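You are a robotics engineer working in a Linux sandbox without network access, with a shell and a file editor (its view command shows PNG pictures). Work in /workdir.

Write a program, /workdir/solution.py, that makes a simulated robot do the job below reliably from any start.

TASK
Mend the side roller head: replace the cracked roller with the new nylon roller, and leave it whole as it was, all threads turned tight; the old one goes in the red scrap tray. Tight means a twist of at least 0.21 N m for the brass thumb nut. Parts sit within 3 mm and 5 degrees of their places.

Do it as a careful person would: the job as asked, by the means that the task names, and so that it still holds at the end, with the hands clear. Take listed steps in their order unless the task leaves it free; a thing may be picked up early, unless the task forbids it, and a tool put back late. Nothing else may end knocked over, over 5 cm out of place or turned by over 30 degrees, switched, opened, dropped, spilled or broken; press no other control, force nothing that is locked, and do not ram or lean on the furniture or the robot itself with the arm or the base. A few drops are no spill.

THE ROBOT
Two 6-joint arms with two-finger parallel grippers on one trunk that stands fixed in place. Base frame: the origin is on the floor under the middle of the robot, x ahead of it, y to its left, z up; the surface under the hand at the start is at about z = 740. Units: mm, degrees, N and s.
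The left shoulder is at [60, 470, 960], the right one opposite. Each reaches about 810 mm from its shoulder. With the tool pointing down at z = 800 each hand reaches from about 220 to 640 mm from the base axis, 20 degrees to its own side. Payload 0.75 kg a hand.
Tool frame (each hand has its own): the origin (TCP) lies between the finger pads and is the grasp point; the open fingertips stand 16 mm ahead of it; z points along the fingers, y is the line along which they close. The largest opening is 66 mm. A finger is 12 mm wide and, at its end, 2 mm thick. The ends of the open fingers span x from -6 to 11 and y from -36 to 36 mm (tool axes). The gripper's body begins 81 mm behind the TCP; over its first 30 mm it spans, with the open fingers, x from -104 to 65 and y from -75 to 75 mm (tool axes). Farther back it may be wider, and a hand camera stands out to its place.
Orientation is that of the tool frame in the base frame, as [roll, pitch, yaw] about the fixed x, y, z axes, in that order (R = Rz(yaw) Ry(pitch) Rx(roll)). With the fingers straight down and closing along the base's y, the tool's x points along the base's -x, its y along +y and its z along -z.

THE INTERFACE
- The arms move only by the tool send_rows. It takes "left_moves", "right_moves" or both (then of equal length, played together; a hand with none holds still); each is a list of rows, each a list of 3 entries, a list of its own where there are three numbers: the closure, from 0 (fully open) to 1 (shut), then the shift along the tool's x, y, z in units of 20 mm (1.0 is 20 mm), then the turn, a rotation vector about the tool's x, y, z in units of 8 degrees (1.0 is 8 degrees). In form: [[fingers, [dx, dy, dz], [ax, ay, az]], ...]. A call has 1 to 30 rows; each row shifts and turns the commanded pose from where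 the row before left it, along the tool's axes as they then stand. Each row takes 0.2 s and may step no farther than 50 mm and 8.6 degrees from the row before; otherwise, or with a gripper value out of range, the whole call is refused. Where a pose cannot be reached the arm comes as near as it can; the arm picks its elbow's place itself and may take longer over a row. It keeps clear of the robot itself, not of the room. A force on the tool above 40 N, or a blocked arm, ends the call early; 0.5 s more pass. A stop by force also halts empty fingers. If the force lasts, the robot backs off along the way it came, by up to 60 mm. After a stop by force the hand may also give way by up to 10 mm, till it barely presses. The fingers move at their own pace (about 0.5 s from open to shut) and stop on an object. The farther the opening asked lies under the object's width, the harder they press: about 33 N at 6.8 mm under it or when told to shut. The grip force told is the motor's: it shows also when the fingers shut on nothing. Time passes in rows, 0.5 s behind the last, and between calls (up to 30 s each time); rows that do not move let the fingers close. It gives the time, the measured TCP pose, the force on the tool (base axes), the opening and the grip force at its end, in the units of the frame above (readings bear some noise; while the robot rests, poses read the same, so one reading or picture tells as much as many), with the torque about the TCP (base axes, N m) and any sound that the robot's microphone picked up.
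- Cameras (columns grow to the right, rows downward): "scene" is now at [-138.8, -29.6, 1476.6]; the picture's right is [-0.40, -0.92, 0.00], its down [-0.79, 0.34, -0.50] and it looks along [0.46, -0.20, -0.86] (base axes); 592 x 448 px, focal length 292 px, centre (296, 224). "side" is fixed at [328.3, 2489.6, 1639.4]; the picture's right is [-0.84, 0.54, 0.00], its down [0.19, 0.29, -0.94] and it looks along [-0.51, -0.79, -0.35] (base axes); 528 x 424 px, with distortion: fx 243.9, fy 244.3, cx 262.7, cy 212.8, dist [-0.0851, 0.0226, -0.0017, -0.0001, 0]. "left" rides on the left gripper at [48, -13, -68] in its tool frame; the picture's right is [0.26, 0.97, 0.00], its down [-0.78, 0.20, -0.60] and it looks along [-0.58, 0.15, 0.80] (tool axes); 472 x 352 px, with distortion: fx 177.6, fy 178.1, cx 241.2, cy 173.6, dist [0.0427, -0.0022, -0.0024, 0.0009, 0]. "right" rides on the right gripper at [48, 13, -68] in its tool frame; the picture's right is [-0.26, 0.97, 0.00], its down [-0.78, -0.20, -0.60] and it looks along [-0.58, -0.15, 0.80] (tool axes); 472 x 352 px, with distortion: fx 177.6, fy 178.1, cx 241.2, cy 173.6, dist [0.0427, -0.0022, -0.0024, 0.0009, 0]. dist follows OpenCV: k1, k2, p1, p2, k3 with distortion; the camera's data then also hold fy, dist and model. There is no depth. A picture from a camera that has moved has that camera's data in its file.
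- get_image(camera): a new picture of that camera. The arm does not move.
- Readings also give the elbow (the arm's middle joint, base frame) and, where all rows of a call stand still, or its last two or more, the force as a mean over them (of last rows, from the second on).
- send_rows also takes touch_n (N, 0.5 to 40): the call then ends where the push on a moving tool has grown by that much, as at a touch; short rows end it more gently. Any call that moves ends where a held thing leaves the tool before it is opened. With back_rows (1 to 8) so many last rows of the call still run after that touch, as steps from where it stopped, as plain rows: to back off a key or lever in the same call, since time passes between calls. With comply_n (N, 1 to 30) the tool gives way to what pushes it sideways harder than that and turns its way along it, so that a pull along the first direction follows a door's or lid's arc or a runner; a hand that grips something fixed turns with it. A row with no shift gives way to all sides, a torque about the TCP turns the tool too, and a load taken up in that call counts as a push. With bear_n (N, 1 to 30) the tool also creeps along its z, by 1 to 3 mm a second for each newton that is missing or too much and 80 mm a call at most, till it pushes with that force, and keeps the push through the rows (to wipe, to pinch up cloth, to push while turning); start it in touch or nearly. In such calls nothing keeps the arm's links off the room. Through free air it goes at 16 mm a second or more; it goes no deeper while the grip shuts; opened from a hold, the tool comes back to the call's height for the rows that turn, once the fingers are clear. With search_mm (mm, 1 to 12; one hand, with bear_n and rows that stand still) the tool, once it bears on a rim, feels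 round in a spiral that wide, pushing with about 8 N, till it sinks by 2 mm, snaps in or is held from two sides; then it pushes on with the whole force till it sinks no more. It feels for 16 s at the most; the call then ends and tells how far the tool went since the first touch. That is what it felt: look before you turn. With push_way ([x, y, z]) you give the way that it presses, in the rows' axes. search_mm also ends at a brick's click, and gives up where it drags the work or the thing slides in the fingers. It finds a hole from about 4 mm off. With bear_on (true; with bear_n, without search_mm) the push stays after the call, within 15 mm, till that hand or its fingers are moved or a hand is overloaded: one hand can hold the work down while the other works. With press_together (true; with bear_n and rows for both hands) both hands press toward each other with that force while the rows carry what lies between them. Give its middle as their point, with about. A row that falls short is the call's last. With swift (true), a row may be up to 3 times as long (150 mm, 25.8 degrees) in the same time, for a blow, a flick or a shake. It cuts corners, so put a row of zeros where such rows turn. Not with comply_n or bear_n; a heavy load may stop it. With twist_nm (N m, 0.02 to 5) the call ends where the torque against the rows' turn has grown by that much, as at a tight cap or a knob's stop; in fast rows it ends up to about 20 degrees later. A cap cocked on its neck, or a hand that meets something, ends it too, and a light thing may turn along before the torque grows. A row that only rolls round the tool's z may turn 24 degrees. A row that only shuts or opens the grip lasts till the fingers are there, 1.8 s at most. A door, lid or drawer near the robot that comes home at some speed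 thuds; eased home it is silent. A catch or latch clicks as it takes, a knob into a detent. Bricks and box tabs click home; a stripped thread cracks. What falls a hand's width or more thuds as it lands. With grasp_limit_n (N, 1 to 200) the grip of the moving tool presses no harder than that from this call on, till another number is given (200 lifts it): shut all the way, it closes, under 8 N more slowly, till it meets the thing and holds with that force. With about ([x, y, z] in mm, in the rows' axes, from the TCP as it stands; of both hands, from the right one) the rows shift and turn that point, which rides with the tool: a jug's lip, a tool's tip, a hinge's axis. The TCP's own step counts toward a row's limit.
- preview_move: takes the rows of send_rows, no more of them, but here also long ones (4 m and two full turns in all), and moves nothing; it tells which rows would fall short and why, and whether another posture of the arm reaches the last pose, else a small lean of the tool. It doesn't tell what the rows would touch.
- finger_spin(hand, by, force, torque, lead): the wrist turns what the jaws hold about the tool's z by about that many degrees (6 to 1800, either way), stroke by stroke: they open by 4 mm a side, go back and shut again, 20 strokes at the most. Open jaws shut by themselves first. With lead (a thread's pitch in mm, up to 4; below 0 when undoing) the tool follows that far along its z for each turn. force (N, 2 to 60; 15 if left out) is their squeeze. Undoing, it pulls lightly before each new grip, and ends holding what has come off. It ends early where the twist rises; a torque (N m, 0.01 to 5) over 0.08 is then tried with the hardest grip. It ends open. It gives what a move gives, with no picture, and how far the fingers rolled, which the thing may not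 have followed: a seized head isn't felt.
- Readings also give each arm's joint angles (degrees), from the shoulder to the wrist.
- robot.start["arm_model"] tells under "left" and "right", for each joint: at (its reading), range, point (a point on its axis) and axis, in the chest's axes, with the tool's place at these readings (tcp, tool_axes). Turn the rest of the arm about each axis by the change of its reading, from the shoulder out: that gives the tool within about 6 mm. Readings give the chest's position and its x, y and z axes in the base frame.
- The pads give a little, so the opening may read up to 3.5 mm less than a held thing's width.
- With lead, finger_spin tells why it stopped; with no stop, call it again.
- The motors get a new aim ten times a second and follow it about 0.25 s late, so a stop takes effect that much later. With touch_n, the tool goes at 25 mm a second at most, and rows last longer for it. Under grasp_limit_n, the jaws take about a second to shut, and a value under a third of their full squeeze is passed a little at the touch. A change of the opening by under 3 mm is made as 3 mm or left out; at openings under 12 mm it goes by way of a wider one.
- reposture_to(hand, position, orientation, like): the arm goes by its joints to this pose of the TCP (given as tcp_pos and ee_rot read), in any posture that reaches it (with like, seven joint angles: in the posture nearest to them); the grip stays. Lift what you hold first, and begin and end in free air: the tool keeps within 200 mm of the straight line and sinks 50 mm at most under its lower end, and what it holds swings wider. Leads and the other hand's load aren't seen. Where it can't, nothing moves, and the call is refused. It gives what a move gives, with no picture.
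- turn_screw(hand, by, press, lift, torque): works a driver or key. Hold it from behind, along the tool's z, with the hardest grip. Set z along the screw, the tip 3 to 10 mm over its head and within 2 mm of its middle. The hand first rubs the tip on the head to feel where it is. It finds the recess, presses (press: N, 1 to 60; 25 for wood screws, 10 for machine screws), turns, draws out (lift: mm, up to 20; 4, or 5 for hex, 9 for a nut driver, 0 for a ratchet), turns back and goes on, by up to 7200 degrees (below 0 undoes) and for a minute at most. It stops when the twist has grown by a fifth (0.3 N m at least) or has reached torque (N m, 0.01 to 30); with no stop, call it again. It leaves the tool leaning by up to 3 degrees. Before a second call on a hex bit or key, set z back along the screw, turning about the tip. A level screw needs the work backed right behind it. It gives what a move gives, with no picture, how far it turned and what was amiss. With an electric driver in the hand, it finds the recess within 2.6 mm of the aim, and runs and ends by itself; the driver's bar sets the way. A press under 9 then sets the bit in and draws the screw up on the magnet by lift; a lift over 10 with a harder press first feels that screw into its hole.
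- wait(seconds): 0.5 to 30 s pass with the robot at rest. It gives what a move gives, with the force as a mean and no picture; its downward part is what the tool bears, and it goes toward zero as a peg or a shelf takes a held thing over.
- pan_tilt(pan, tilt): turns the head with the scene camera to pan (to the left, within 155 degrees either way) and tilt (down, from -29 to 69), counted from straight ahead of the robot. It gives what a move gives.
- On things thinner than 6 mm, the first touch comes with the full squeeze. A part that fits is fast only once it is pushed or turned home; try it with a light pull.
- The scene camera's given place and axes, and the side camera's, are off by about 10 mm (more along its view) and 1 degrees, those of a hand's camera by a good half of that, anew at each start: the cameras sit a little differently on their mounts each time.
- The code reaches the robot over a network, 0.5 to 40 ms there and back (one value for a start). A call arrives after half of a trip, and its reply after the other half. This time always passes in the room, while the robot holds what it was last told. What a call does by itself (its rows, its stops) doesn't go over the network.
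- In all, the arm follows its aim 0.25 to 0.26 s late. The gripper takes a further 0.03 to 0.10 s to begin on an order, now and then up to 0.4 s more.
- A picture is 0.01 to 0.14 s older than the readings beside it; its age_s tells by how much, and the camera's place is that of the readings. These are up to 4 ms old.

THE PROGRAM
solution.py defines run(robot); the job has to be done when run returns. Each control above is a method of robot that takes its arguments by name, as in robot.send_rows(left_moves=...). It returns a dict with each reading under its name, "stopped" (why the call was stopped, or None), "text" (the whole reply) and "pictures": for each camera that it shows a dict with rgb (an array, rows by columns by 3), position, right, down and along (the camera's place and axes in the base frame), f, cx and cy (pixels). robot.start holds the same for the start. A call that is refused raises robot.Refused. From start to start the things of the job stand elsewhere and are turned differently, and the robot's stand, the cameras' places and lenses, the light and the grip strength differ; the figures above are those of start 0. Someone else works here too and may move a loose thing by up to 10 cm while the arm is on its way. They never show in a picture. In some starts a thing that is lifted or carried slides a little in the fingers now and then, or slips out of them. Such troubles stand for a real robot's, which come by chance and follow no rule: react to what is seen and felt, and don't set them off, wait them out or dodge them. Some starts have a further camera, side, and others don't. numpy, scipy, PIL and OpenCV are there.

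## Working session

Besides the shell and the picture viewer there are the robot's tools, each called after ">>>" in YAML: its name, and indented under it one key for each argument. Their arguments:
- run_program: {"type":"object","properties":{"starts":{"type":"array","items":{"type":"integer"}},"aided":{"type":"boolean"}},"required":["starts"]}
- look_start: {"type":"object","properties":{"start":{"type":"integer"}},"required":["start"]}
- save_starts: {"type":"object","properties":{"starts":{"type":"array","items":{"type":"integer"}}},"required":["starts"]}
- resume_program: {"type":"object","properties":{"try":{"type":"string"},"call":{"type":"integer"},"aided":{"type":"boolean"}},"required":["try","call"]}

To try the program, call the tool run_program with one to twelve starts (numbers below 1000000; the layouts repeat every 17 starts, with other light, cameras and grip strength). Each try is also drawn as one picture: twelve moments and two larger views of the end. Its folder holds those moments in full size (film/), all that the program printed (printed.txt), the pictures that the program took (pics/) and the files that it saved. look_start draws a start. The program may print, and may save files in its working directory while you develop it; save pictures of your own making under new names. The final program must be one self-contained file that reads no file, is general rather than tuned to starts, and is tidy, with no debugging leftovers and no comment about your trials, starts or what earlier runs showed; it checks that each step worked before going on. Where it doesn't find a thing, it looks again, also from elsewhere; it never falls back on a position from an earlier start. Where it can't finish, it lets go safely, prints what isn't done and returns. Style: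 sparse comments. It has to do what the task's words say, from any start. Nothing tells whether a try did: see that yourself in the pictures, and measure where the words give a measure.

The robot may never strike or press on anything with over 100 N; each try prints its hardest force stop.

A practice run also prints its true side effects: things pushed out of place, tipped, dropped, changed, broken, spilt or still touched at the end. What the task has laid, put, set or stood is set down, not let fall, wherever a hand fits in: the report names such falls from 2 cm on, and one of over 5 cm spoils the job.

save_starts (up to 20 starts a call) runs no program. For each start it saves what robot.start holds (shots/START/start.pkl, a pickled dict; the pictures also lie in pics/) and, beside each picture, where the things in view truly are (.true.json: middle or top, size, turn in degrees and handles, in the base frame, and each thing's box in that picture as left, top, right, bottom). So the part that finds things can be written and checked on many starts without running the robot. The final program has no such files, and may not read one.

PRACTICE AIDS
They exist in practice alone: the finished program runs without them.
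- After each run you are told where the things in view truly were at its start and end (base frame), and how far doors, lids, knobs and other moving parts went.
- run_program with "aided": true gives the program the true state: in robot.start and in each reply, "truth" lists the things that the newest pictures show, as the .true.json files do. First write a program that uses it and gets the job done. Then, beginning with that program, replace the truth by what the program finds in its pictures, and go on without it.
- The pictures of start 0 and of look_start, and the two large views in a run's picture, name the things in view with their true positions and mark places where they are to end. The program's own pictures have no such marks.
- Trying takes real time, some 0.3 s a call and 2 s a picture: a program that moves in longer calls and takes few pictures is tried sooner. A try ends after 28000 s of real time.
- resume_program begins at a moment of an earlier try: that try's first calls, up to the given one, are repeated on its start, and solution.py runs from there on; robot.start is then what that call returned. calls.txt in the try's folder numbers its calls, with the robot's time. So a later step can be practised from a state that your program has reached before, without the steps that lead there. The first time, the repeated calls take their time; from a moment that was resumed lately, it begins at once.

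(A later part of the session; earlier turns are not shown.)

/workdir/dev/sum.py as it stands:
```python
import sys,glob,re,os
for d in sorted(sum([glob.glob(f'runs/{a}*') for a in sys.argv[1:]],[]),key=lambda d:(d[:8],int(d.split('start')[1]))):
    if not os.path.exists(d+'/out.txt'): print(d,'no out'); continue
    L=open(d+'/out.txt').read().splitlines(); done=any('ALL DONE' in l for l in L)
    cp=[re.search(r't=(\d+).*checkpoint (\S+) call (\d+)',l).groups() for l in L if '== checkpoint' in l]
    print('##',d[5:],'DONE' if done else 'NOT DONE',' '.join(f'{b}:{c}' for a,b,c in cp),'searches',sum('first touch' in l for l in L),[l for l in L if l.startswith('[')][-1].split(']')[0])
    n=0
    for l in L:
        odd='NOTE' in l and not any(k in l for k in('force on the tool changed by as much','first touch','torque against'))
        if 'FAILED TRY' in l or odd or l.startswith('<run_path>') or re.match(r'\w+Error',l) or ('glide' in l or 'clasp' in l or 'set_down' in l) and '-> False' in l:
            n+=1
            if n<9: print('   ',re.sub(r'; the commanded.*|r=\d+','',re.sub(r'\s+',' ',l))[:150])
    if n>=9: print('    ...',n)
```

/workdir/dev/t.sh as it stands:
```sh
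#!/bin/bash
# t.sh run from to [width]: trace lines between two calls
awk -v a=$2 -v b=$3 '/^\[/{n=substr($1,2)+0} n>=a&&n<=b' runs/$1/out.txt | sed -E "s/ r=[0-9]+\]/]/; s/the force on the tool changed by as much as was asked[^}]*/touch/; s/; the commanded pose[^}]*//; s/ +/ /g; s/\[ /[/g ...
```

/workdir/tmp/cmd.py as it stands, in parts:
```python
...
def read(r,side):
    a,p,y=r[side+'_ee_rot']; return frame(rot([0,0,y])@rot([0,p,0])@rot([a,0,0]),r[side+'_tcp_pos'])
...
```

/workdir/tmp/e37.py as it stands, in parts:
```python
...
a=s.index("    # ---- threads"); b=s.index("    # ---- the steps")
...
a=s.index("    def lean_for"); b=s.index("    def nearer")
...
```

>>> run_program:
  starts: [34,37,38,39,41,42,43,44,45,52,53,74]
  aided: true

```text
start 34: the program ran to its end; ended at 684 s after 384 calls; force stops 0; side effects: none; picture: runs/040_start34/film.png
truly, at the start (base frame, mm): nylon roller middle [450.0, 65.0, 784.0], turned -90.0 degrees; steel roller middle [450.0, 65.0, 818.0], turned -90.0 degrees; nylon roller middle [344.0, 52.0, 760.0], turned 110.0 degrees; steel roller middle [450.0, -20.0, 818.0], turned -90.0 degrees; nylon roller middle [450.0, -105.0, 784.0], turned -90.0 degrees; steel roller middle [450.0, -105.0, 818.0], turned -90.0 degrees; tie bar middle [450.0, -20.0, 839.0], turned -90.0 degrees; brass thumb nut middle [450.0, 65.0, 853.0], turned -90.0 degrees; brass thumb nut middle [450.0, -105.0, 853.0], turned -90.0 degrees; cracked roller middle [450.0, -20.0, 784.0], turned -90.0 degrees; former scrap top [465.0, -295.0, 744.0], turned -90.0 degrees; red scrap tray middle [465.0, -295.0, 755.0], turned -90.0 degrees; hose spigot middle [433.0, 386.0, 765.0], turned -90.0 degrees; black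 thumb nut middle [510.0, 386.0, 756.0], turned 90.0 degrees; drain plug middle [443.0, 458.0, 765.0], turned -90.0 degrees; vent cap middle [573.0, 386.0, 757.0], turned 90.0 degrees
truly, at the end (base frame, mm): nylon roller middle [450.0, 65.0, 784.0], turned -90.0 degrees; steel roller middle [450.0, 65.0, 818.0], turned -90.0 degrees; nylon roller middle [450.0, -20.0, 784.0], turned 97.0 degrees; steel roller middle [450.0, -20.0, 818.0], turned -86.0 degrees; nylon roller middle [450.0, -105.0, 784.0], turned -90.0 degrees; steel roller middle [450.0, -105.0, 818.0], turned -90.0 degrees; tie bar middle [451.0, -19.0, 839.0], turned -90.0 degrees; brass thumb nut middle [450.0, 65.0, 853.0], turned 133.0 degrees; brass thumb nut middle [450.0, -105.0, 853.0], turned 163.0 degrees; cracked roller middle [466.0, -295.0, 764.0], turned -116.0 degrees; former scrap top [465.0, -295.0, 744.0], turned -90.0 degrees; hose spigot middle [433.0, 386.0, 765.0], turned -90.0 degrees; drain plug middle [443.0, 458.0, 765.0], turned -90.0 degrees; red scrap tray middle [465.0, -295.0, 755.0], turned -90.0 degrees; black thumb nut middle [510.0, 386.0, 756.0], turned 90.0 degrees; black thumb nut middle [510.0, 458.0, 756.0], turned 90.0 degrees

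start 37: the program ran to its end; ended at 716 s after 392 calls; force stops 0; side effects: none; picture: runs/040_start37/film.png
truly, at the start (base frame, mm): nylon roller middle [450.0, 15.0, 784.0], turned -90.0 degrees; steel roller middle [450.0, 15.0, 818.0], turned -90.0 degrees; nylon roller middle [286.0, 33.0, 760.0], turned 145.0 degrees; nylon roller middle [450.0, -155.0, 784.0], turned -90.0 degrees; steel roller middle [450.0, -155.0, 818.0], turned -90.0 degrees; tie bar middle [450.0, -70.0, 839.0], turned -90.0 degrees; brass thumb nut middle [450.0, 15.0, 853.0], turned -90.0 degrees; brass thumb nut middle [450.0, -155.0, 853.0], turned -90.0 degrees; cracked roller middle [450.0, -70.0, 784.0], turned -90.0 degrees; former scrap top [465.0, -345.0, 744.0], turned -90.0 degrees; hose spigot middle [433.0, 336.0, 765.0], turned -90.0 degrees; black thumb nut middle [510.0, 336.0, 756.0], turned 90.0 degrees; red scrap tray middle [465.0, -345.0, 755.0], turned -90.0 degrees
truly, at the end (base frame, mm): nylon roller middle [450.0, 15.0, 784.0], turned -90.0 degrees; steel roller middle [450.0, 15.0, 818.0], turned -90.0 degrees; nylon roller middle [450.0, -70.0, 784.0], turned 122.0 degrees; steel roller middle [450.0, -70.0, 818.0], turned -38.0 degrees; nylon roller middle [450.0, -155.0, 784.0], turned -90.0 degrees; steel roller middle [450.0, -155.0, 818.0], turned -90.0 degrees; tie bar middle [449.0, -69.0, 839.0], turned -90.0 degrees; brass thumb nut middle [450.0, 15.0, 853.0], turned -176.0 degrees; brass thumb nut middle [450.0, -155.0, 853.0], turned -154.0 degrees; cracked roller middle [468.0, -346.0, 764.0], turned -119.0 degrees; former scrap top [465.0, -345.0, 744.0], turned -90.0 degrees; hose spigot middle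 [433.0, 336.0, 765.0], turned -90.0 degrees; red scrap tray middle [465.0, -345.0, 755.0], turned -90.0 degrees; black thumb nut middle [510.0, 336.0, 756.0], turned 90.0 degrees; vent cap middle [573.0, 336.0, 757.0], turned 90.0 degrees

start 38: the program ran to its end; ended at 721 s after 406 calls; force stops 0; side effects: none; picture: runs/040_start38/film.png
truly, at the start (base frame, mm): nylon roller middle [450.0, 65.0, 784.0], turned -90.0 degrees; steel roller middle [450.0, 65.0, 818.0], turned -90.0 degrees; nylon roller middle [471.0, 290.0, 760.0], turned 99.0 degrees; nylon roller middle [450.0, -105.0, 784.0], turned -90.0 degrees; steel roller middle [450.0, -105.0, 818.0], turned -90.0 degrees; tie bar middle [450.0, -20.0, 839.0], turned -90.0 degrees; brass thumb nut middle [450.0, 65.0, 853.0], turned -90.0 degrees; brass thumb nut middle [450.0, -105.0, 853.0], turned -90.0 degrees; cracked roller middle [450.0, -20.0, 784.0], turned -90.0 degrees; former scrap top [465.0, -295.0, 744.0], turned -90.0 degrees; red scrap tray middle [465.0, -295.0, 755.0], turned -90.0 degrees; hose spigot middle [433.0, 386.0, 765.0], turned -90.0 degrees; roller leaflet middle [730.0, -153.0, 873.0], turned -84.0 degrees; drain plug middle [443.0, 458.0, 765.0], turned -90.0 degrees
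truly, at the end (base frame, mm): nylon roller middle [450.0, 65.0, 784.0], turned -90.0 degrees; steel roller middle [450.0, 65.0, 818.0], turned -90.0 degrees; nylon roller middle [450.0, -20.0, 784.0], turned 45.0 degrees; steel roller middle [450.0, -20.0, 818.0], turned -58.0 degrees; nylon roller middle [450.0, -105.0, 784.0], turned -90.0 degrees; steel roller middle [450.0, -105.0, 818.0], turned -90.0 degrees; tie bar middle [451.0, -19.0, 839.0], turned -90.0 degrees; brass thumb nut middle [450.0, 65.0, 853.0], turned 115.0 degrees; brass thumb nut middle [450.0, -105.0, 853.0], turned 163.0 degrees; cracked roller middle [468.0, -294.0, 764.0], turned -114.0 degrees; former scrap top [465.0, -295.0, 744.0], turned -90.0 degrees; red scrap tray middle [465.0, -295.0, 755.0], turned -90.0 degrees; black thumb nut middle [510.0, 386.0, 756.0], turned 90.0 degrees; black thumb nut middle [510.0, 458.0, 756.0], turned 90.0 degrees; vent cap middle [573.0, 386.0, 757.0], turned 90.0 degrees; float ball middle [573.0, 458.0, 769.0], turned 90.0 degrees

start 39: the program ran to its end; ended at 706 s after 390 calls; force stops 0; side effects: none; picture: runs/040_start39/film.png
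truly, at the start (base frame, mm): nylon roller middle [450.0, -85.0, 784.0], turned -90.0 degrees; steel roller middle [450.0, -85.0, 818.0], turned -90.0 degrees; nylon roller middle [338.0, 68.0, 760.0], turned -166.0 degrees; steel roller middle [450.0, -170.0, 818.0], turned -90.0 degrees; nylon roller middle [450.0, -255.0, 784.0], turned -90.0 degrees; steel roller middle [450.0, -255.0, 818.0], turned -90.0 degrees; tie bar middle [450.0, -170.0, 839.0], turned -90.0 degrees; brass thumb nut middle [450.0, -85.0, 853.0], turned -90.0 degrees; brass thumb nut middle [450.0, -255.0, 853.0], turned -90.0 degrees; cracked roller middle [450.0, -170.0, 784.0], turned -90.0 degrees; former scrap top [465.0, -445.0, 744.0], turned -90.0 degrees; filter lid middle [590.0, 540.0, 803.0], turned -90.0 degrees; leaf basket middle [435.0, 775.0, 776.0], turned 90.0 degrees; coarse screen middle [565.0, 758.0, 784.0], turned -90.0 degrees; weir plate middle [565.0, 800.0, 784.0], turned -90.0 degrees; fine screen middle [565.0, 842.0, 784.0], turned -90.0 degrees
truly, at the end (base frame, mm): nylon roller middle [450.0, -85.0, 784.0], turned -90.0 degrees; steel roller middle [450.0, -85.0, 818.0], turned -90.0 degrees; nylon roller middle [450.0, -170.0, 784.0], turned 171.0 degrees; steel roller middle [450.0, -170.0, 818.0], turned -44.0 degrees; nylon roller middle [450.0, -255.0, 784.0], turned -90.0 degrees; steel roller middle [450.0, -255.0, 818.0], turned -90.0 degrees; tie bar middle [450.0, -169.0, 839.0], turned -90.0 degrees; brass thumb nut middle [450.0, -85.0, 853.0], turned -132.0 degrees; brass thumb nut middle [450.0, -255.0, 853.0], turned 155.0 degrees; cracked roller middle [467.0, -446.0, 764.0], turned -124.0 degrees; former scrap top [465.0,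 -445.0, 744.0], turned -90.0 degrees; drain plug middle [443.0, 308.0, 765.0], turned -90.0 degrees; hose spigot middle [433.0, 236.0, 765.0], turned -90.0 degrees; red scrap tray middle [465.0, -445.0, 755.0], turned -90.0 degrees; float ball middle [573.0, 308.0, 769.0], turned 90.0 degrees; filter lid middle [590.0, 540.0, 803.0], turned -90.0 degrees

start 41: the program ran to its end; ended at 1060 s after 489 calls; force stops 0; side effects: none; picture: runs/040_start41/film.png
truly, at the start (base frame, mm): nylon roller middle [500.0, 15.0, 784.0], turned -90.0 degrees; steel roller middle [500.0, 15.0, 818.0], turned -90.0 degrees; nylon roller middle [378.0, 53.0, 760.0], turned 25.0 degrees; nylon roller middle [500.0, -155.0, 784.0], turned -90.0 degrees; steel roller middle [500.0, -155.0, 818.0], turned -90.0 degrees; tie bar middle [500.0, -70.0, 839.0], turned -90.0 degrees; brass thumb nut middle [500.0, 15.0, 853.0], turned -90.0 degrees; brass thumb nut middle [500.0, -155.0, 853.0], turned -90.0 degrees; cracked roller middle [500.0, -70.0, 784.0], turned -90.0 degrees; former scrap top [515.0, -345.0, 744.0], turned -90.0 degrees; hose spigot middle [483.0, 336.0, 765.0], turned -90.0 degrees; black thumb nut middle [560.0, 336.0, 756.0], turned 90.0 degrees
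truly, at the end (base frame, mm): nylon roller middle [500.0, 15.0, 784.0], turned -90.0 degrees; steel roller middle [500.0, 15.0, 818.0], turned -90.0 degrees; nylon roller middle [500.0, -70.0, 784.0], turned 8.0 degrees; steel roller middle [500.0, -70.0, 818.0], turned -93.0 degrees; nylon roller middle [500.0, -155.0, 784.0], turned -90.0 degrees; steel roller middle [500.0, -155.0, 818.0], turned -90.0 degrees; tie bar middle [499.0, -71.0, 839.0], turned -90.0 degrees; brass thumb nut middle [500.0, 15.0, 853.0], turned 124.0 degrees; brass thumb nut middle [500.0, -155.0, 853.0], turned -165.0 degrees; cracked roller middle [516.0, -342.0, 764.0], turned -118.0 degrees; former scrap top [515.0, -345.0, 744.0], turned -90.0 degrees; hose spigot middle [483.0, 336.0, 765.0], turned -90.0 degrees; red scrap tray middle [515.0, -345.0, 755.0], turned -90.0 degrees; float ball middle [623.0, 408.0, 769.0], turned 90.0 degrees

start 42: the program ran to its end; ended at 701 s after 398 calls; force stops 0; side effects: none; picture: runs/040_start42/film.png
truly, at the start (base frame, mm): nylon roller middle [450.0, 65.0, 784.0], turned -90.0 degrees; steel roller middle [450.0, 65.0, 818.0], turned -90.0 degrees; nylon roller middle [304.0, -39.0, 760.0], turned 97.0 degrees; steel roller middle [450.0, -20.0, 818.0], turned -90.0 degrees; nylon roller middle [450.0, -105.0, 784.0], turned -90.0 degrees; steel roller middle [450.0, -105.0, 818.0], turned -90.0 degrees; tie bar middle [450.0, -20.0, 839.0], turned -90.0 degrees; brass thumb nut middle [450.0, 65.0, 853.0], turned -90.0 degrees; brass thumb nut middle [450.0, -105.0, 853.0], turned -90.0 degrees; cracked roller middle [450.0, -20.0, 784.0], turned -90.0 degrees; former scrap top [465.0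, -295.0, 744.0], turned -90.0 degrees; red scrap tray middle [465.0, -295.0, 755.0], turned -90.0 degrees
truly, at the end (base frame, mm): nylon roller middle [450.0, 65.0, 784.0], turned -90.0 degrees; steel roller middle [450.0, 65.0, 818.0], turned -90.0 degrees; nylon roller middle [450.0, -20.0, 784.0], turned 88.0 degrees; steel roller middle [450.0, -20.0, 818.0], turned -136.0 degrees; nylon roller middle [450.0, -105.0, 784.0], turned -90.0 degrees; steel roller middle [450.0, -105.0, 818.0], turned -90.0 degrees; tie bar middle [451.0, -19.0, 839.0], turned -90.0 degrees; brass thumb nut middle [450.0, 65.0, 853.0], turned 134.0 degrees; brass thumb nut middle [450.0, -105.0, 853.0], turned 138.0 degrees; cracked roller middle [469.0, -294.0, 764.0], turned -115.0 degrees; former scrap top [465.0, -295.0, 744.0], turned -90.0 degrees; hose spigot middle [433.0, 386.0, 765.0], turned -90.0 degrees; drain plug middle [442.0, 458.0, 765.0], turned -90.0 degrees; red scrap tray middle [465.0, -295.0, 755.0], turned -90.0 degrees; black thumb nut middle [510.0, 386.0, 756.0], turned 90.0 degrees; black thumb nut middle [510.0, 458.0, 756.0], turned 90.0 degrees

start 43: the program ran to its end; ended at 754 s after 419 calls; force stops 0; side effects: none; picture: runs/040_start43/film.png
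truly, at the start (base frame, mm): nylon roller middle [450.0, 65.0, 784.0], turned -90.0 degrees; steel roller middle [450.0, 65.0, 818.0], turned -90.0 degrees; nylon roller middle [483.0, 229.0, 760.0], turned -70.0 degrees; steel roller middle [450.0, -20.0, 818.0], turned -90.0 degrees; nylon roller middle [450.0, -105.0, 784.0], turned -90.0 degrees; steel roller middle [450.0, -105.0, 818.0], turned -90.0 degrees; tie bar middle [450.0, -20.0, 839.0], turned -90.0 degrees; brass thumb nut middle [450.0, 65.0, 853.0], turned -90.0 degrees; brass thumb nut middle [450.0, -105.0, 853.0], turned -90.0 degrees; cracked roller middle [450.0, -20.0, 784.0], turned -90.0 degrees; former scrap top [465.0, -295.0, 744.0], turned -90.0 degrees; roller leaflet middle [663.0, 23.0, 873.0], turned -86.0 degrees; hose spigot middle [433.0, 386.0, 765.0], turned -90.0 degrees; red scrap tray middle [465.0, -295.0, 755.0], turned -90.0 degrees; black thumb nut middle [510.0, 386.0, 756.0], turned 90.0 degrees; drain plug middle [443.0, 458.0, 765.0], turned -90.0 degrees
truly, at the end (base frame, mm): nylon roller middle [450.0, 65.0, 784.0], turned -90.0 degrees; steel roller middle [450.0, 65.0, 818.0], turned -90.0 degrees; nylon roller middle [450.0, -20.0, 784.0], turned 163.0 degrees; steel roller middle [450.0, -20.0, 818.0], turned -86.0 degrees; nylon roller middle [450.0, -105.0, 784.0], turned -90.0 degrees; steel roller middle [450.0, -105.0, 818.0], turned -90.0 degrees; tie bar middle [450.0, -21.0, 839.0], turned -90.0 degrees; brass thumb nut middle [450.0, 65.0, 853.0], turned 133.0 degrees; brass thumb nut middle [450.0, -105.0, 853.0], turned 167.0 degrees; cracked roller middle [465.0, -292.0, 764.0], turned -117.0 degrees; former scrap top [465.0, -295.0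, 744.0], turned -90.0 degrees; hose spigot middle [433.0, 386.0, 765.0], turned -90.0 degrees; drain plug middle [443.0, 458.0, 765.0], turned -90.0 degrees; red scrap tray middle [465.0, -295.0, 755.0], turned -90.0 degrees; black thumb nut middle [510.0, 386.0, 756.0], turned 90.0 degrees; black thumb nut middle [510.0, 458.0, 756.0], turned 90.0 degrees

start 44: the program ran to its end; ended at 765 s after 421 calls; force stops 0; side effects: none; picture: runs/040_start44/film.png
truly, at the start (base frame, mm): nylon roller middle [450.0, 15.0, 784.0], turned -90.0 degrees; steel roller middle [450.0, 15.0, 818.0], turned -90.0 degrees; nylon roller middle [303.0, 232.0, 760.0], turned 49.0 degrees; steel roller middle [450.0, -70.0, 818.0], turned -90.0 degrees; nylon roller middle [450.0, -155.0, 784.0], turned -90.0 degrees; steel roller middle [450.0, -155.0, 818.0], turned -90.0 degrees; tie bar middle [450.0, -70.0, 839.0], turned -90.0 degrees; brass thumb nut middle [450.0, 15.0, 853.0], turned -90.0 degrees; brass thumb nut middle [450.0, -155.0, 853.0], turned -90.0 degrees; cracked roller middle [450.0, -70.0, 784.0], turned -90.0 degrees; former scrap top [465.0, -345.0, 744.0], turned -90.0 degrees; red scrap tray middle [465.0, -345.0, 755.0], turned -90.0 degrees; hose spigot middle [433.0, 336.0, 765.0], turned -90.0 degrees
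truly, at the end (base frame, mm): nylon roller middle [450.0, 15.0, 784.0], turned -90.0 degrees; steel roller middle [450.0, 15.0, 818.0], turned -90.0 degrees; nylon roller middle [450.0, -70.0, 784.0], turned 13.0 degrees; steel roller middle [450.0, -70.0, 818.0], turned -38.0 degrees; nylon roller middle [450.0, -155.0, 784.0], turned -90.0 degrees; steel roller middle [450.0, -155.0, 818.0], turned -90.0 degrees; tie bar middle [449.0, -70.0, 839.0], turned -90.0 degrees; brass thumb nut middle [450.0, 15.0, 853.0], turned 144.0 degrees; brass thumb nut middle [450.0, -155.0, 853.0], turned 137.0 degrees; cracked roller middle [464.0, -346.0, 764.0], turned -118.0 degrees; former scrap top [465.0, -345.0, 744.0], turned -90.0 degrees; hose spigot middle [433.0, 336.0, 765.0], turned -90.0 degrees; drain plug middle [443.0, 408.0, 765.0], turned -90.0 degrees; red scrap tray middle [465.0, -345.0, 755.0], turned -90.0 degrees; black thumb nut middle [510.0, 336.0, 756.0], turned 90.0 degrees; black thumb nut middle [510.0, 408.0, 756.0], turned 90.0 degrees

start 45: the program ran to its end; ended at 793 s after 419 calls; force stops 0; side effects: none; picture: runs/040_start45/film.png
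truly, at the start (base frame, mm): nylon roller middle [450.0, 65.0, 784.0], turned -90.0 degrees; steel roller middle [450.0, 65.0, 818.0], turned -90.0 degrees; nylon roller middle [350.0, 74.0, 760.0], turned 55.0 degrees; steel roller middle [450.0, -20.0, 818.0], turned -90.0 degrees; nylon roller middle [450.0, -105.0, 784.0], turned -90.0 degrees; tie bar middle [450.0, -20.0, 839.0], turned -90.0 degrees; brass thumb nut middle [450.0, 65.0, 853.0], turned -90.0 degrees; cracked roller middle [450.0, -20.0, 784.0], turned -90.0 degrees; former scrap top [465.0, -295.0, 744.0], turned -90.0 degrees; red scrap tray middle [465.0, -295.0, 755.0], turned -90.0 degrees; hose spigot middle [433.0, 386.0, 765.0], turned -90.0 degrees
truly, at the end (base frame, mm): nylon roller middle [450.0, 65.0, 784.0], turned -90.0 degrees; steel roller middle [450.0, 65.0, 818.0], turned -90.0 degrees; nylon roller middle [450.0, -20.0, 784.0], turned 27.0 degrees; steel roller middle [450.0, -20.0, 818.0], turned -86.0 degrees; nylon roller middle [450.0, -105.0, 784.0], turned -90.0 degrees; steel roller middle [450.0, -105.0, 818.0], turned -90.0 degrees; tie bar middle [450.0, -19.0, 839.0], turned -90.0 degrees; brass thumb nut middle [450.0, 65.0, 853.0], turned 130.0 degrees; brass thumb nut middle [450.0, -105.0, 853.0], turned 165.0 degrees; cracked roller middle [466.0, -294.0, 764.0], turned -116.0 degrees; former scrap top [465.0, -295.0, 744.0], turned -90.0 degrees; red scrap tray middle [465.0, -295.0, 755.0], turned -90.0 degrees

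start 52: the program ran to its end; ended at 795 s after 417 calls; force stops 0; side effects: none; picture: runs/040_start52/film.png
truly, at the start (base frame, mm): nylon roller middle [450.0, 15.0, 784.0], turned -90.0 degrees; steel roller middle [450.0, 15.0, 818.0], turned -90.0 degrees; nylon roller middle [576.0, 161.0, 760.0], turned 5.0 degrees; steel roller middle [450.0, -70.0, 818.0], turned -90.0 degrees; nylon roller middle [450.0, -155.0, 784.0], turned -90.0 degrees; steel roller middle [450.0, -155.0, 818.0], turned -90.0 degrees; tie bar middle [450.0, -70.0, 839.0], turned -90.0 degrees; brass thumb nut middle [450.0, 15.0, 853.0], turned -90.0 degrees; brass thumb nut middle [450.0, -155.0, 853.0], turned -90.0 degrees; cracked roller middle [450.0, -70.0, 784.0], turned -90.0 degrees; former scrap top [465.0, -345.0, 744.0], turned -90.0 degrees; hose spigot middle [433.0, 336.0, 765.0], turned -90.0 degrees; red scrap tray middle [465.0, -345.0, 755.0], turned -90.0 degrees; drain plug middle [443.0, 408.0, 765.0], turned -90.0 degrees; vent cap middle [573.0, 336.0, 757.0], turned 90.0 degrees
truly, at the end (base frame, mm): nylon roller middle [450.0, 15.0, 784.0], turned -90.0 degrees; steel roller middle [450.0, 15.0, 818.0], turned -90.0 degrees; nylon roller middle [450.0, -70.0, 784.0], turned -84.0 degrees; steel roller middle [450.0, -70.0, 818.0], turned -116.0 degrees; nylon roller middle [450.0, -155.0, 784.0], turned -90.0 degrees; steel roller middle [450.0, -155.0, 818.0], turned -90.0 degrees; tie bar middle [451.0, -69.0, 839.0], turned -90.0 degrees; brass thumb nut middle [450.0, 15.0, 853.0], turned 150.0 degrees; brass thumb nut middle [450.0, -155.0, 853.0], turned 167.0 degrees; cracked roller middle [465.0, -345.0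, 764.0], turned -119.0 degrees; former scrap top [465.0, -345.0, 744.0], turned -90.0 degrees; red scrap tray middle [465.0, -345.0, 755.0], turned -90.0 degrees; float ball middle [573.0, 408.0, 769.0], turned 90.0 degrees

start 53: the program ran to its end; ended at 980 s after 472 calls; force stops 0; side effects: none; picture: runs/040_start53/film.png
truly, at the start (base frame, mm): nylon roller middle [500.0, -35.0, 784.0], turned -90.0 degrees; steel roller middle [500.0, -35.0, 818.0], turned -90.0 degrees; nylon roller middle [403.0, 45.0, 760.0], turned -115.0 degrees; nylon roller middle [500.0, -205.0, 784.0], turned -90.0 degrees; steel roller middle [500.0, -205.0, 818.0], turned -90.0 degrees; tie bar middle [500.0, -120.0, 839.0], turned -90.0 degrees; brass thumb nut middle [500.0, -35.0, 853.0], turned -90.0 degrees; brass thumb nut middle [500.0, -205.0, 853.0], turned -90.0 degrees; cracked roller middle [500.0, -120.0, 784.0], turned -90.0 degrees; former scrap top [515.0, -395.0, 744.0], turned -90.0 degrees; hose spigot middle [483.0, 286.0, 765.0], turned -90.0 degrees; black thumb nut middle [560.0, 286.0, 756.0], turned 90.0 degrees; drain plug middle [492.0, 358.0, 765.0], turned -90.0 degrees; red scrap tray middle [515.0, -395.0, 755.0], turned -90.0 degrees; roller leaflet middle [722.0, -66.0, 873.0], turned -94.0 degrees
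truly, at the end (base frame, mm): nylon roller middle [500.0, -35.0, 784.0], turned -90.0 degrees; steel roller middle [500.0, -35.0, 818.0], turned -90.0 degrees; nylon roller middle [500.0, -120.0, 784.0], turned -131.0 degrees; steel roller middle [500.0, -120.0, 818.0], turned -45.0 degrees; nylon roller middle [500.0, -205.0, 784.0], turned -90.0 degrees; steel roller middle [500.0, -205.0, 818.0], turned -90.0 degrees; tie bar middle [500.0, -120.0, 839.0], turned -90.0 degrees; brass thumb nut middle [500.0, -35.0, 853.0], turned 21.0 degrees; brass thumb nut middle [500.0, -205.0, 853.0], turned 121.0 degrees; cracked roller middle [519.0, -396.0, 764.0], turned -121.0 degrees; former scrap top [515.0, -395.0, 744.0], turned -90.0 degrees; drain plug middle [492.0, 358.0, 765.0], turned -90.0 degrees; hose spigot middle [483.0, 286.0, 765.0], turned -90.0 degrees; red scrap tray middle [515.0, -395.0, 755.0], turned -90.0 degrees; black thumb nut middle [560.0, 358.0, 756.0], turned 90.0 degrees; black thumb nut middle [560.0, 286.0, 756.0], turned 90.0 degrees

start 74: the program ran to its end; ended at 791 s after 410 calls; force stops 0; side effects: none; picture: runs/040_start74/film.png
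truly, at the start (base frame, mm): nylon roller middle [450.0, 15.0, 784.0], turned -90.0 degrees; steel roller middle [450.0, 15.0, 818.0], turned -90.0 degrees; nylon roller middle [617.0, 103.0, 760.0], turned 130.0 degrees; steel roller middle [450.0, -70.0, 818.0], turned -90.0 degrees; nylon roller middle [450.0, -155.0, 784.0], turned -90.0 degrees; steel roller middle [450.0, -155.0, 818.0], turned -90.0 degrees; tie bar middle [450.0, -70.0, 839.0], turned -90.0 degrees; brass thumb nut middle [450.0, 15.0, 853.0], turned -90.0 degrees; brass thumb nut middle [450.0, -155.0, 853.0], turned -90.0 degrees; cracked roller middle [450.0, -70.0, 784.0], turned -90.0 degrees; former scrap top [465.0, -345.0, 744.0], turned -90.0 degrees; red scrap tray middle [465.0, -345.0, 755.0], turned -90.0 degrees
truly, at the end (base frame, mm): nylon roller middle [450.0, 15.0, 784.0], turned -90.0 degrees; steel roller middle [450.0, 15.0, 818.0], turned -90.0 degrees; nylon roller middle [450.0, -70.0, 784.0], turned 38.0 degrees; steel roller middle [450.0, -70.0, 818.0], turned -39.0 degrees; nylon roller middle [450.0, -155.0, 784.0], turned -90.0 degrees; steel roller middle [450.0, -155.0, 818.0], turned -90.0 degrees; tie bar middle [450.0, -71.0, 839.0], turned -90.0 degrees; brass thumb nut middle [450.0, 15.0, 853.0], turned 149.0 degrees; brass thumb nut middle [450.0, -155.0, 853.0], turned -137.0 degrees; cracked roller middle [469.0, -344.0, 764.0], turned -118.0 degrees; former scrap top [465.0, -345.0, 744.0], turned -90.0 degrees; red scrap tray middle [465.0, -345.0, 755.0], turned -90.0 degrees; float ball middle [573.0, 408.0, 769.0], turned 90.0 degrees
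```

```bash
cd /workdir && cp -r src tmp/src_040; python dev/sum.py 040 | grep -v "FAILED TRY: a part" | cut -c1-190; grep -h "spot R cracked" runs/040_*/out.txt | sed -E 's/ +/ /g' | cut -c1-150; grep -h " tighten ->" runs/040_*/out.txt | awk '{print $6}' | sort | tr '\n' ' '
```

```text
## 040_start34 DONE 0:0 1:27 2:34 3:72 4:109 5:130 6:151 7:174 8:202 9:228 10:251 11:316 12:379 searches 1 [384 t=684 r=725
## 040_start37 DONE 0:0 1:22 2:29 3:70 4:107 5:127 6:147 7:173 8:201 9:228 10:257 11:320 12:387 searches 3 [392 t=716 r=745
    [384 t=705 ] NOTE {'left hand out of reach, approached as far as the arm can': 'row 1 (row 1: the arm is stretched; short by 0.0 mm and 3.0 degrees)'}
## 040_start38 DONE 0:0 1:26 2:49 3:86 4:123 5:143 6:163 7:187 8:220 9:246 10:270 11:335 12:401 searches 2 [406 t=721 r=760
## 040_start39 DONE 0:0 1:22 2:29 3:65 4:102 5:123 6:143 7:167 8:199 9:228 10:255 11:322 12:385 searches 2 [390 t=706 r=744
## 040_start41 DONE 0:0 1:22 2:29 3:130 4:167 5:188 6:207 7:232 8:262 9:291 10:316 11:381 12:484 searches 2 [489 t=1060 r=1059
## 040_start42 DONE 0:0 1:24 2:31 3:74 4:113 5:132 6:159 7:183 8:211 9:240 10:265 11:327 12:393 searches 3 [398 t=701 r=742
    [153 t=298 ] set_down R [-140. 80. 0.] -> False tcp[-140.1 76.2 45.6] w44.2 load[-139.1 78.8 24.8] tilt[-1.1 0.6] F[0.1, 0.8, -4.9] tw-0.00
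## 040_start43 DONE 0:0 1:26 2:51 3:91 4:130 5:148 6:169 7:193 8:230 9:259 10:286 11:349 12:414 searches 1 [419 t=754 r=794
## 040_start44 DONE 0:0 1:22 2:47 3:93 4:130 5:151 6:171 7:196 8:227 9:251 10:277 11:339 12:416 searches 3 [421 t=765 r=798
## 040_start45 DONE 0:0 1:22 2:29 3:70 4:110 5:129 6:149 7:173 8:205 9:236 9_247:247 10:281 11:345 12:414 searches 2 [419 t=793 r=846
    [247 t=483 ] NOTE {'heard': 'thud', 'stopped in row 8 (right hand)': 'the held thing left the tool
## 040_start52 DONE 0:0 1:22 2:47 3:86 4:123 5:143 6:163 7:186 8:236 9:259 10:283 11:346 12:412 searches 1 [417 t=795 r=825
## 040_start53 DONE 0:0 1:22 2:29 3:104 4:140 5:162 6:182 7:206 8:238 9:264 10:290 11:357 12:467 searches 2 [472 t=980 r=990
## 040_start74 DONE 0:0 1:22 2:49 3:89 4:127 5:147 6:166 7:190 8:215 9:239 10:262 11:336 12:405 searches 0 [410 t=791 r=850
[174 t=332 r=393] spot R cracked roller [ 14.6 -275.9 5.1] fit_any_way -> True [ 13.6 -276.2 6.1] tilt0 TRUE [ 16. -280. 25.]t0 part q0.83 n169 x[ 0.8
[173 t=332 r=377] spot R cracked roller [ 17.3 -276.7 5.4] fit_any_way -> True [ 16.6 -276.7 5.5] tilt0 TRUE [ 13. -276. 23.]t0 part q0.92 n170 x[ 0.3
[187 t=360 r=418] spot R cracked roller [ 16.7 -275.6 5.4] fit_any_way -> True [ 17.6 -275.6 5.7] tilt0 TRUE [ 17. -273. 26.]t0 part q0.88 n168 x[-1.3
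[167 t=324 r=376] spot R cracked roller [ 16.2 -276.2 5. ] fit_any_way -> True [ 16.6 -276.4 5.8] tilt0 TRUE [ 4. -267. 23.]t0 part q0.91 n171 x[-0.8 
[232 t=548 r=578] spot R cracked roller [ 15. -273.9 5.1] fit_any_way -> True [ 14.1 -274.1 6.4] tilt0 TRUE [ 8. -273. 26.]t0 part q0.89 n174 x[ 0.5 0
[183 t=343 r=400] spot R cracked roller [ 17.4 -274. 5.1] fit_any_way -> True [ 17.5 -274.5 5.6] tilt0 TRUE [ 20. -270. 24.]t0 part q0.97 n173 x[-0.3 
[193 t=367 r=416] spot R cracked roller [ 16.7 -276.9 4.7] fit_any_way -> True [ 13.8 -272.8 5.9] tilt0 TRUE [ 15. -264. 25.]t0 part q0.87 n173 x[ 0.7
[196 t=370 r=420] spot R cracked roller [ 13.2 -277.2 4.4] fit_any_way -> True [ 12.7 -277.3 5.6] tilt0 TRUE [ 11. -278. 24.]t0 part q0.93 n174 x[ 0.1
[173 t=340 r=383] spot R cracked roller [ 14.9 -275.5 5.2] fit_any_way -> True [ 14.8 -275.9 5.3] tilt0 TRUE [ 9. -269. 22.]t0 part q0.94 n174 x[-0.1 
[186 t=371 r=419] spot R cracked roller [ 13.8 -276.5 5.3] fit_any_way -> True [ 13.7 -275.8 6. ] tilt0 TRUE [ 17. -275. 24.]t0 part q0.92 n172 x[-0.4
[206 t=462 r=500] spot R cracked roller [ 18.7 -276.6 5.3] fit_any_way -> True [ 17.8 -277. 6.3] tilt0 TRUE [ 18. -276. 23.]t0 part q0.88 n172 x[0.4 0
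[190 t=402 r=477] spot R cracked roller [ 18.5 -275.1 4.8] fit_any_way -> True [ 17.9 -274.6 5.9] tilt0 TRUE [ 20. -280. 27.]t0 part q0.90 n172 x[-0.1
0.38 0.38 0.39 0.39 0.40 0.40 0.40 0.41 0.41 0.42 0.43 0.44 0.44 0.44 0.45 0.45 0.45 0.46 0.46 0.47 0.48 0.49 0.49 0.52 
```

```bash
cd /workdir && dev/t.sh 040_start42 146 160 210 ; dev/t.sh 040_start52 186 236 190 | grep -v "observe"; dev/t.sh 040_start41 29 130 150 | grep -v " stroke \|observe"
```

```text
[147 t=289] observe R -> view head q0.79 n565 x[0.1 0. 0.6 -0. -0. 0.1] | part q0.74 n107 x[-1.5 -0.1 1.4 -0.1 0.8 -0.]
[147 t=289] draw_off R steel roller -> None tcp[-1.4 -1.9 140.6] w42.3 load[0.7 0.7 120.] tilt[0.4 -0.3] F[1.2, 0.7, -4.9] tw0.02
[149 t=292] observe R -> view head q0.96 n143 x[3.6 -0.6 -1.6 0.1 -0.4 -0.1] | part q0.73 n107 x[-0.1 -0. 0. 0. 0.2 0.] | head q0.57 n138 x[0.4 -0.4 0.4 -0. -0.1 -0.]
[151 t=296] NOTE {'stopped in row 6 (right hand)': "touch} 
[152 t=297] NOTE {'stopped in row 3 (right hand)': "touch} 
[152 t=297] lower R [-140. 80. 0.] 4 -> 9.67 tcp[-138.9 78.8 30.4] w44.2 load[-137.6 81.8 9.7] tilt[0.2 -0.2] F[-3.2, -4.5, -1.3] tw0.01
[153 t=298] set_down R [-140. 80. 0.] -> False tcp[-140.1 76.2 45.6] w44.2 load[-139.1 78.8 24.8] tilt[-1.1 0.6] F[0.1, 0.8, -4.9] tw-0.00
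[155 t=303] observe R -> view part q0.85 n117 x[5.1 -0.1 -6.1 -0.4 -0.7 -0.] | head q0.78 n505 x[-1.8 1.2 1. 0.1 0.1 0.2] | part q0.18 n109 x[0.6 -0.1 0.3 0.2 3.3 0.]
[157 t=306] NOTE {'stopped in row 7 (right hand)': "touch} 
[157 t=306] lower R [-155. -160. 0.] 4 -> 1.71 tcp[-151.6 -158.7 28.5] w44.2 load[-152.9 -159.2 1.7] tilt[0.2 -0.5] F[-0.1, -1.3, 2.6] tw-0.00
[158 t=308] let_go R [-152.9 -159.2 1.7] -> None tcp[-151.8 -158.4 28.6] w66.1 F[-1.4, -0.6, 0.4] tw0.05
[159 t=309] set_down R [-155. -160. 0.] -> True tcp[-152. -159.8 68.8] w66.1 F[0.4, 0.2, -2.6] tw0.05
[159 t=309] ===== checkpoint 6 call 159
[159 t=309] ===== put the cracked roller in the scrap tray
[186 t=371] spot R cracked roller [13.8 -276.5 5.3] fit_any_way -> True [13.7 -275.8 6.] tilt0 TRUE [17. -275. 24.]t0 part q0.92 n172 x[-0.4 -0.4 0.7 0.3 1.1 0.] | part q0.91 n171 x[-0.5 -0.
[186 t=371] ===== checkpoint 7 call 186
[186 t=371] ===== fit the new roller
[188 t=377] spot R new nylon roller [-121. 145.9 1.7] fit_any_way -> False [-121. 145.9 1.7] tilt0 TRUE [-77. 209. 20.]t0 part q0.19 n175 x[12.1 -4.8 12.5 0.3 1. -2.7] | part q0.17 n174 x[4.
[190 t=381] sightings R new nylon roller -> ([-78.6 208.6 1.8] [-18.8 101.8 48.4] [-71.7 199. 36.8]) tilt0 tilt111 tilt107 TRUE [-77. 209. 20.]t0 part q0.91 n66 x[-9.9 0.1 7.7 -1.5 -1.4 -0.]
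[192 t=406] spot R new nylon roller [-78.6 208.6 1.8] fit_any_way -> True [-78.9 208.9 1.5] tilt0 TRUE [-77. 209. 20.]t0 part q0.97 n172 x[-0.2 0.7 -0.3 1.1 -0.5 0.] | part q0.97 n172 x[-0.2
[192 t=406] any_grip new nylon roller -> (L (0 -3 0)) 
[196 t=418] spot L new nylon roller [-78.9 208.9 1.5] fit_part -> True [-78.9 209.7 2.7] tilt0 TRUE [-73. 218. 22.]t0 part q0.93 n164 x[0.3 0.7 1.2 -0.2 -0.8 -0.]
[199 t=422] clasp L new nylon roller -> True tcp[-79.7 207.7 45.3] w39.8 load[-80.5 208.2 2.7] tilt[-0.2 0.2] F[-0.9, 0.8, 4.4] tw0.01
[201 t=424] pick_up L new nylon roller (0 -3 0) -> True tcp[-82.8 211.2 68.5] w39.8 load[-84. 212.2 25.3] tilt[0.1 0.2] F[-0.3, 0.0, -3.0] tw0.00
[205 t=429] NOTE {'stopped in row 6 (left hand)': "touch} 
[205 t=429] lower L [-155. 140. 0.] 4 -> 1.93 tcp[-152.8 138.3 45.4] w39.8 load[-153.5 139.3 1.9] tilt[-0.2 0.] F[1.3, -1.6, 0.0] tw0.03
[206 t=430] let_go L [-153.5 139.3 1.9] -> None tcp[-153.4 140. 45.3] w65.8 F[0.4, -1.0, -0.9] tw-0.01
[207 t=432] set_down L [-155. 140. 0.] -> True tcp[-154.9 142.7 84.6] w65.8 F[-0.1, 0.2, -1.7] tw-0.05
[210 t=441] spot R new nylon roller [-153.5 139.3 1.9] fit_any_way -> True [-154. 138.6 1.8] tilt0 TRUE [-151. 139. 21.]t0 part q0.98 n172 x[-0. 0.3 -0.1 -1.1 -0.9 0.] | part q0.98 n172 x[-0
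[210 t=441] make_handy R new nylon roller 0 -> (0 0 0) tcp[-166. 110.1 93.9] w66.0 F[-0.2, 1.2, 1.1] tw0.01
[213 t=445] spot R new nylon roller [-154. 138.6 1.8] fit_part -> True [-154.3 138.9 3.1] tilt0 TRUE [-151. 138. 20.]t0 part q0.99 n162 x[0.5 -0.2 1.3 -1. -0.4 -0.]
[216 t=450] clasp R new nylon roller -> True tcp[-154.2 138.1 43.6] w40.0 load[-153.9 138.7 3.1] tilt[-0. -0.1] F[0.8, 2.4, 7.1] tw0.02
[218 t=451] pick_up R new nylon roller (0 0 0) -> True tcp[-156.1 134.4 62.4] w40.0 load[-156.1 134.6 21.1] tilt[-0.5 -0.1] F[0.2, 0.6, -3.1] tw0.04
[228 t=462] glide [-0. -0.6 146.3] 4 -> True tcp[-0.3 -0.5 150.7] w40.0 load[-0. 0. 109.4] tilt[-0.1 -0.2] F[-0.2, 0.9, 0.6] tw-0.00
[229 t=465] NOTE {'stopped in row 10 (right hand)': "touch} 
[230 t=466] NOTE {'stopped in row 3 (right hand)': "touch} 
[230 t=466] lower R [0. 0. 24.] -> 58.67 tcp[-0.8 -0.9 124.] w39.8 load[-0.7 -0.5 82.7] tilt[-0.2 -0.2] F[-2.1, -2.8, -1.4] tw0.02
[231 t=475] NOTE {'the right tool went since the first touch': [0.0, -0.1, -55.3], 'stopped in row 5 (right hand)': 'it sank and bears again, or is held from two sides} tcp[-0.8 -0.8 66.9] w
[232 t=476] NOTE {'stopped in row 2 (right hand)': "touch} 
[232 t=476] lower R [0. 0. 24.] -> 1.64 tcp[-1.1 -1.1 67.] w39.6 load[-2.5 -1.8 25.6] tilt[-1.7 2.] F[-0.5, -0.4, -0.6] tw-0.01
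[232 t=476] slip_on R new nylon roller 24.00 -> None tcp[-1.1 -1.1 67.] w39.6 load[-2.5 -1.8 25.6] tilt[-1.7 2.] F[-0.5, -0.4, -0.6] tw-0.01
[233 t=477] let_go R [0. 0. 24.] True -> None tcp[-1.4 -1.5 62.2] w65.5 F[1.1, 1.6, -0.3] tw-0.01
[236 t=482] pose_on_post R view new nylon roller -> [-0.2 0. 25.4] tilt1.1 part q0.92 n156 x[-0.2 0. 1.4 0.8 -0.8 -0.] | part q0.91 n156 x[-0.4 -0.1 -4.1 0.9 -0.9 -0.] | part q0.42 n158 x[-0
[236 t=482] ===== checkpoint 8 call 236
[236 t=482] ===== refit the steel roller
[29 t=70] spot R new nylon roller [-122.3 123.5 1.6] fit_any_way -> True [-123.4 123.4 2.] tilt0 TRUE [-128. 121. 22.]t0 part q0.95 n173 x[-0.9 0.3 0.
[29 t=70] make_handy R new nylon roller -> (0 8 0) tcp[-138. 98.5 109.7] w65.9 F[0.7, 0.7, 2.1] tw0.00
[29 t=70] ===== checkpoint 2 call 29
[29 t=70] ===== take off the left thumb nut
[42 t=88] glide [-2.5 87.6 133.3] -> True tcp[-2.3 88. 131.6] w49.0 F[0.0, 1.1, 1.5] tw-0.00
[42 t=88] reach_for L left thumb nut [-2.5 87.6 133.3] -> None tcp[-2.3 88. 131.6] w49.0 F[0.0, 1.1, 1.5] tw-0.00
[98 t=286] NOTE {'stopped in row 5 (left hand)': "touch} 
[111 t=323] NOTE {'stopped in row 3 (left hand)': "touch} 
[124 t=361] draw_off L left thumb nut -> None tcp[-2.3 86. 150.2] w28.9 load[-0.1 83.9 133.8] tilt[-1.3 0.] F[1.0, -1.6, -3.1] tw-0.04
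[124 t=361] unscrew L left thumb nut -> None tcp[-2.3 86. 150.2] w28.9 load[-0.1 83.9 133.8] tilt[-1.3 0.] F[1.0, -1.6, -3.1] tw-0.04
[128 t=368] NOTE {'stopped in row 6 (left hand)': "touch} 
[128 t=368] lower L [-95. 220. 0.] 4 -> 2.15 tcp[-98.3 220.8 18.6] w28.5 load[-95.7 220.4 2.1] tilt[-0.1 -0.1] F[-0.4, 0.5, 3.3] tw0.01
[129 t=369] let_go L [-95.7 220.4 2.1] -> None tcp[-95.6 226.9 18.9] w48.8 F[-2.4, 5.8, 5.0] tw-0.10
[130 t=370] set_down L [-95. 220. 0.] -> True tcp[-100.4 224.3 58.3] w49.6 F[1.0, -0.3, -3.2] tw-0.01
[130 t=370] ===== checkpoint 3 call 130
[130 t=370] ===== take off the right thumb nut
```

```bash
cd /workdir && cat src/*.py > solution.py && python -m pyflakes solution.py; python - <<'E'
import ast,re
s=open('/workdir/solution.py').read(); t=ast.parse(s)
names=[n.name for n in ast.walk(t) if isinstance(n,(ast.FunctionDef,ast.ClassDef))]
names+=[x.id for n in t.body if isinstance(n,ast.Assign) for g in n.targets for x in ast.walk(g) if isinstance(x,ast.Name)]
print('unused',[n for n in names if len(re.findall(r'\b'+n+r'\b',s))<2])
attrs={n.attr for n in ast.walk(t) if isinstance(n,ast.Attribute) and isinstance(n.ctx,ast.Store)}
loads={n.attr for n in ast.walk(t) if isinstance(n,ast.Attribute) and isinstance(n.ctx,ast.Load)}
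print('write-only',attrs-loads)
L=s.splitlines(); print(len(L),max(map(len,L)),[i+1 for i,l in enumerate(L) if len(l)>120])
print([l for l in L if '#' in l])
for n in ast.walk(t):
    if isinstance(n,ast.FunctionDef):
        used={x.id for x in ast.walk(n) if isinstance(x,ast.Name)}
        u=[a.arg for a in n.args.args if a.arg not in used]
        if u: print(n.name,u)
E
grep -n "agrees\|\.rgb" solution.py
```

```text
unused ['run']
write-only set()
1599 125 [751, 814, 839, 1123, 1257, 1363]
['# ---------------------------------------------------------------- geometry', '# ---------------------------------------------------------------- shapes', '# ---------------------------------------------------------------- pictures', '# ---------------------------------------------------------------- arms', '    # ---- seeing', '    # ---- moving', '# ---------------------------------------------------------------- parts', '# ---------------------------------------------------------------- the job', '    # ---- seeing', '    # ---- planning', '    # ---- moving', '    # ---- the steps', '    # ---- troubles']
grey ['g']
platform ['self']
measure_load ['self']
bar_poses ['self']
turned ['self']
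grips ['self']
grasp_for ['self']
clasp ['self']
let_go ['self']
rise ['self']
lower ['self']
242:        self.rgb, self.width = picture['rgb'], width
247:        self.image = cv2.GaussianBlur(self.rgb.astype(np.float32), (0, 0), .7)
250:        self.size = np.array(self.rgb.shape[1::-1])
251:        self.hidden = np.zeros(self.rgb.shape[:2], bool)
376:        self.uv = self.agrees = None
396:        self.uv, self.agrees = uv, (abs(offset - J @ step) < .8) & (strength > 5)
397:        self.quality, self.evidence = self.agrees.mean(), (self.agrees * np.minimum(strength, 60) - 5).sum()
python3.13: No module named pyflakes
```

```bash
cd /workdir && for n in 751 814 839 1123 1257 1363; do sed -n ${n}p solution.py; done; python - <<'E'
import symtable,builtins
s=open('/workdir/solution.py').read(); top=symtable.symtable(s,'s','exec')
defined={x.get_name() for x in top.get_symbols() if x.is_assigned() or x.is_imported() or x.is_namespace()}|set(dir(builtins))
def walk(t):
    for x in t.get_symbols():
        if x.is_global() and x.get_name() not in defined: print('undefined',t.get_name(),x.get_name())
    for c in t.get_children(): walk(c)
walk(top)
import ast,re
t=ast.parse(s)
known={n.name for n in ast.walk(t) if isinstance(n,ast.FunctionDef)}|{n.attr for n in ast.walk(t) if isinstance(n,ast.Attribute) and isinstance(n.ctx,ast.Store)}
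print({n.attr for n in ast.walk(t) if isinstance(n,ast.Attribute) and isinstance(n.value,ast.Name) and n.value.id in('self','arm','part','nut','view','job','hand','strokes','fit','user') and n.attr not in known})
E
```

```text
TRAY_WALLS = [Box((x, -70, 0), (x + 3, 70, 30)) for x in (-60, 57)] + [Box((-60, y, 0), (60, y + 3, 30)) for y in (-70, 67)]
        return [shift(), lying(self.shape, 180)] + [yawed(yaw) @ lying(self.shape, self.side) for yaw in range(0, 360, 30)]
    return Part('tie bar', BAR, shift(z=93) @ yawed(-90), max(POSTS.values()), grey, tips=4, width=28, belt=10, side=180)
        for hand, far, lean, yaw in sorted(ways, key=lambda w: 60 * (w[0] is not arm) + w[1] / 2 - w[2] + abs(w[3]) / 3):
                        and self.ease(arm, part, place @ inv(arm.held)) > margin and self.serves(arm, part, place, users)):
            return min(self.ease(arm, part, move @ grasp), self.room(arm, apply(move @ grasp @ arm.held, part.hull()), part))
set()
```

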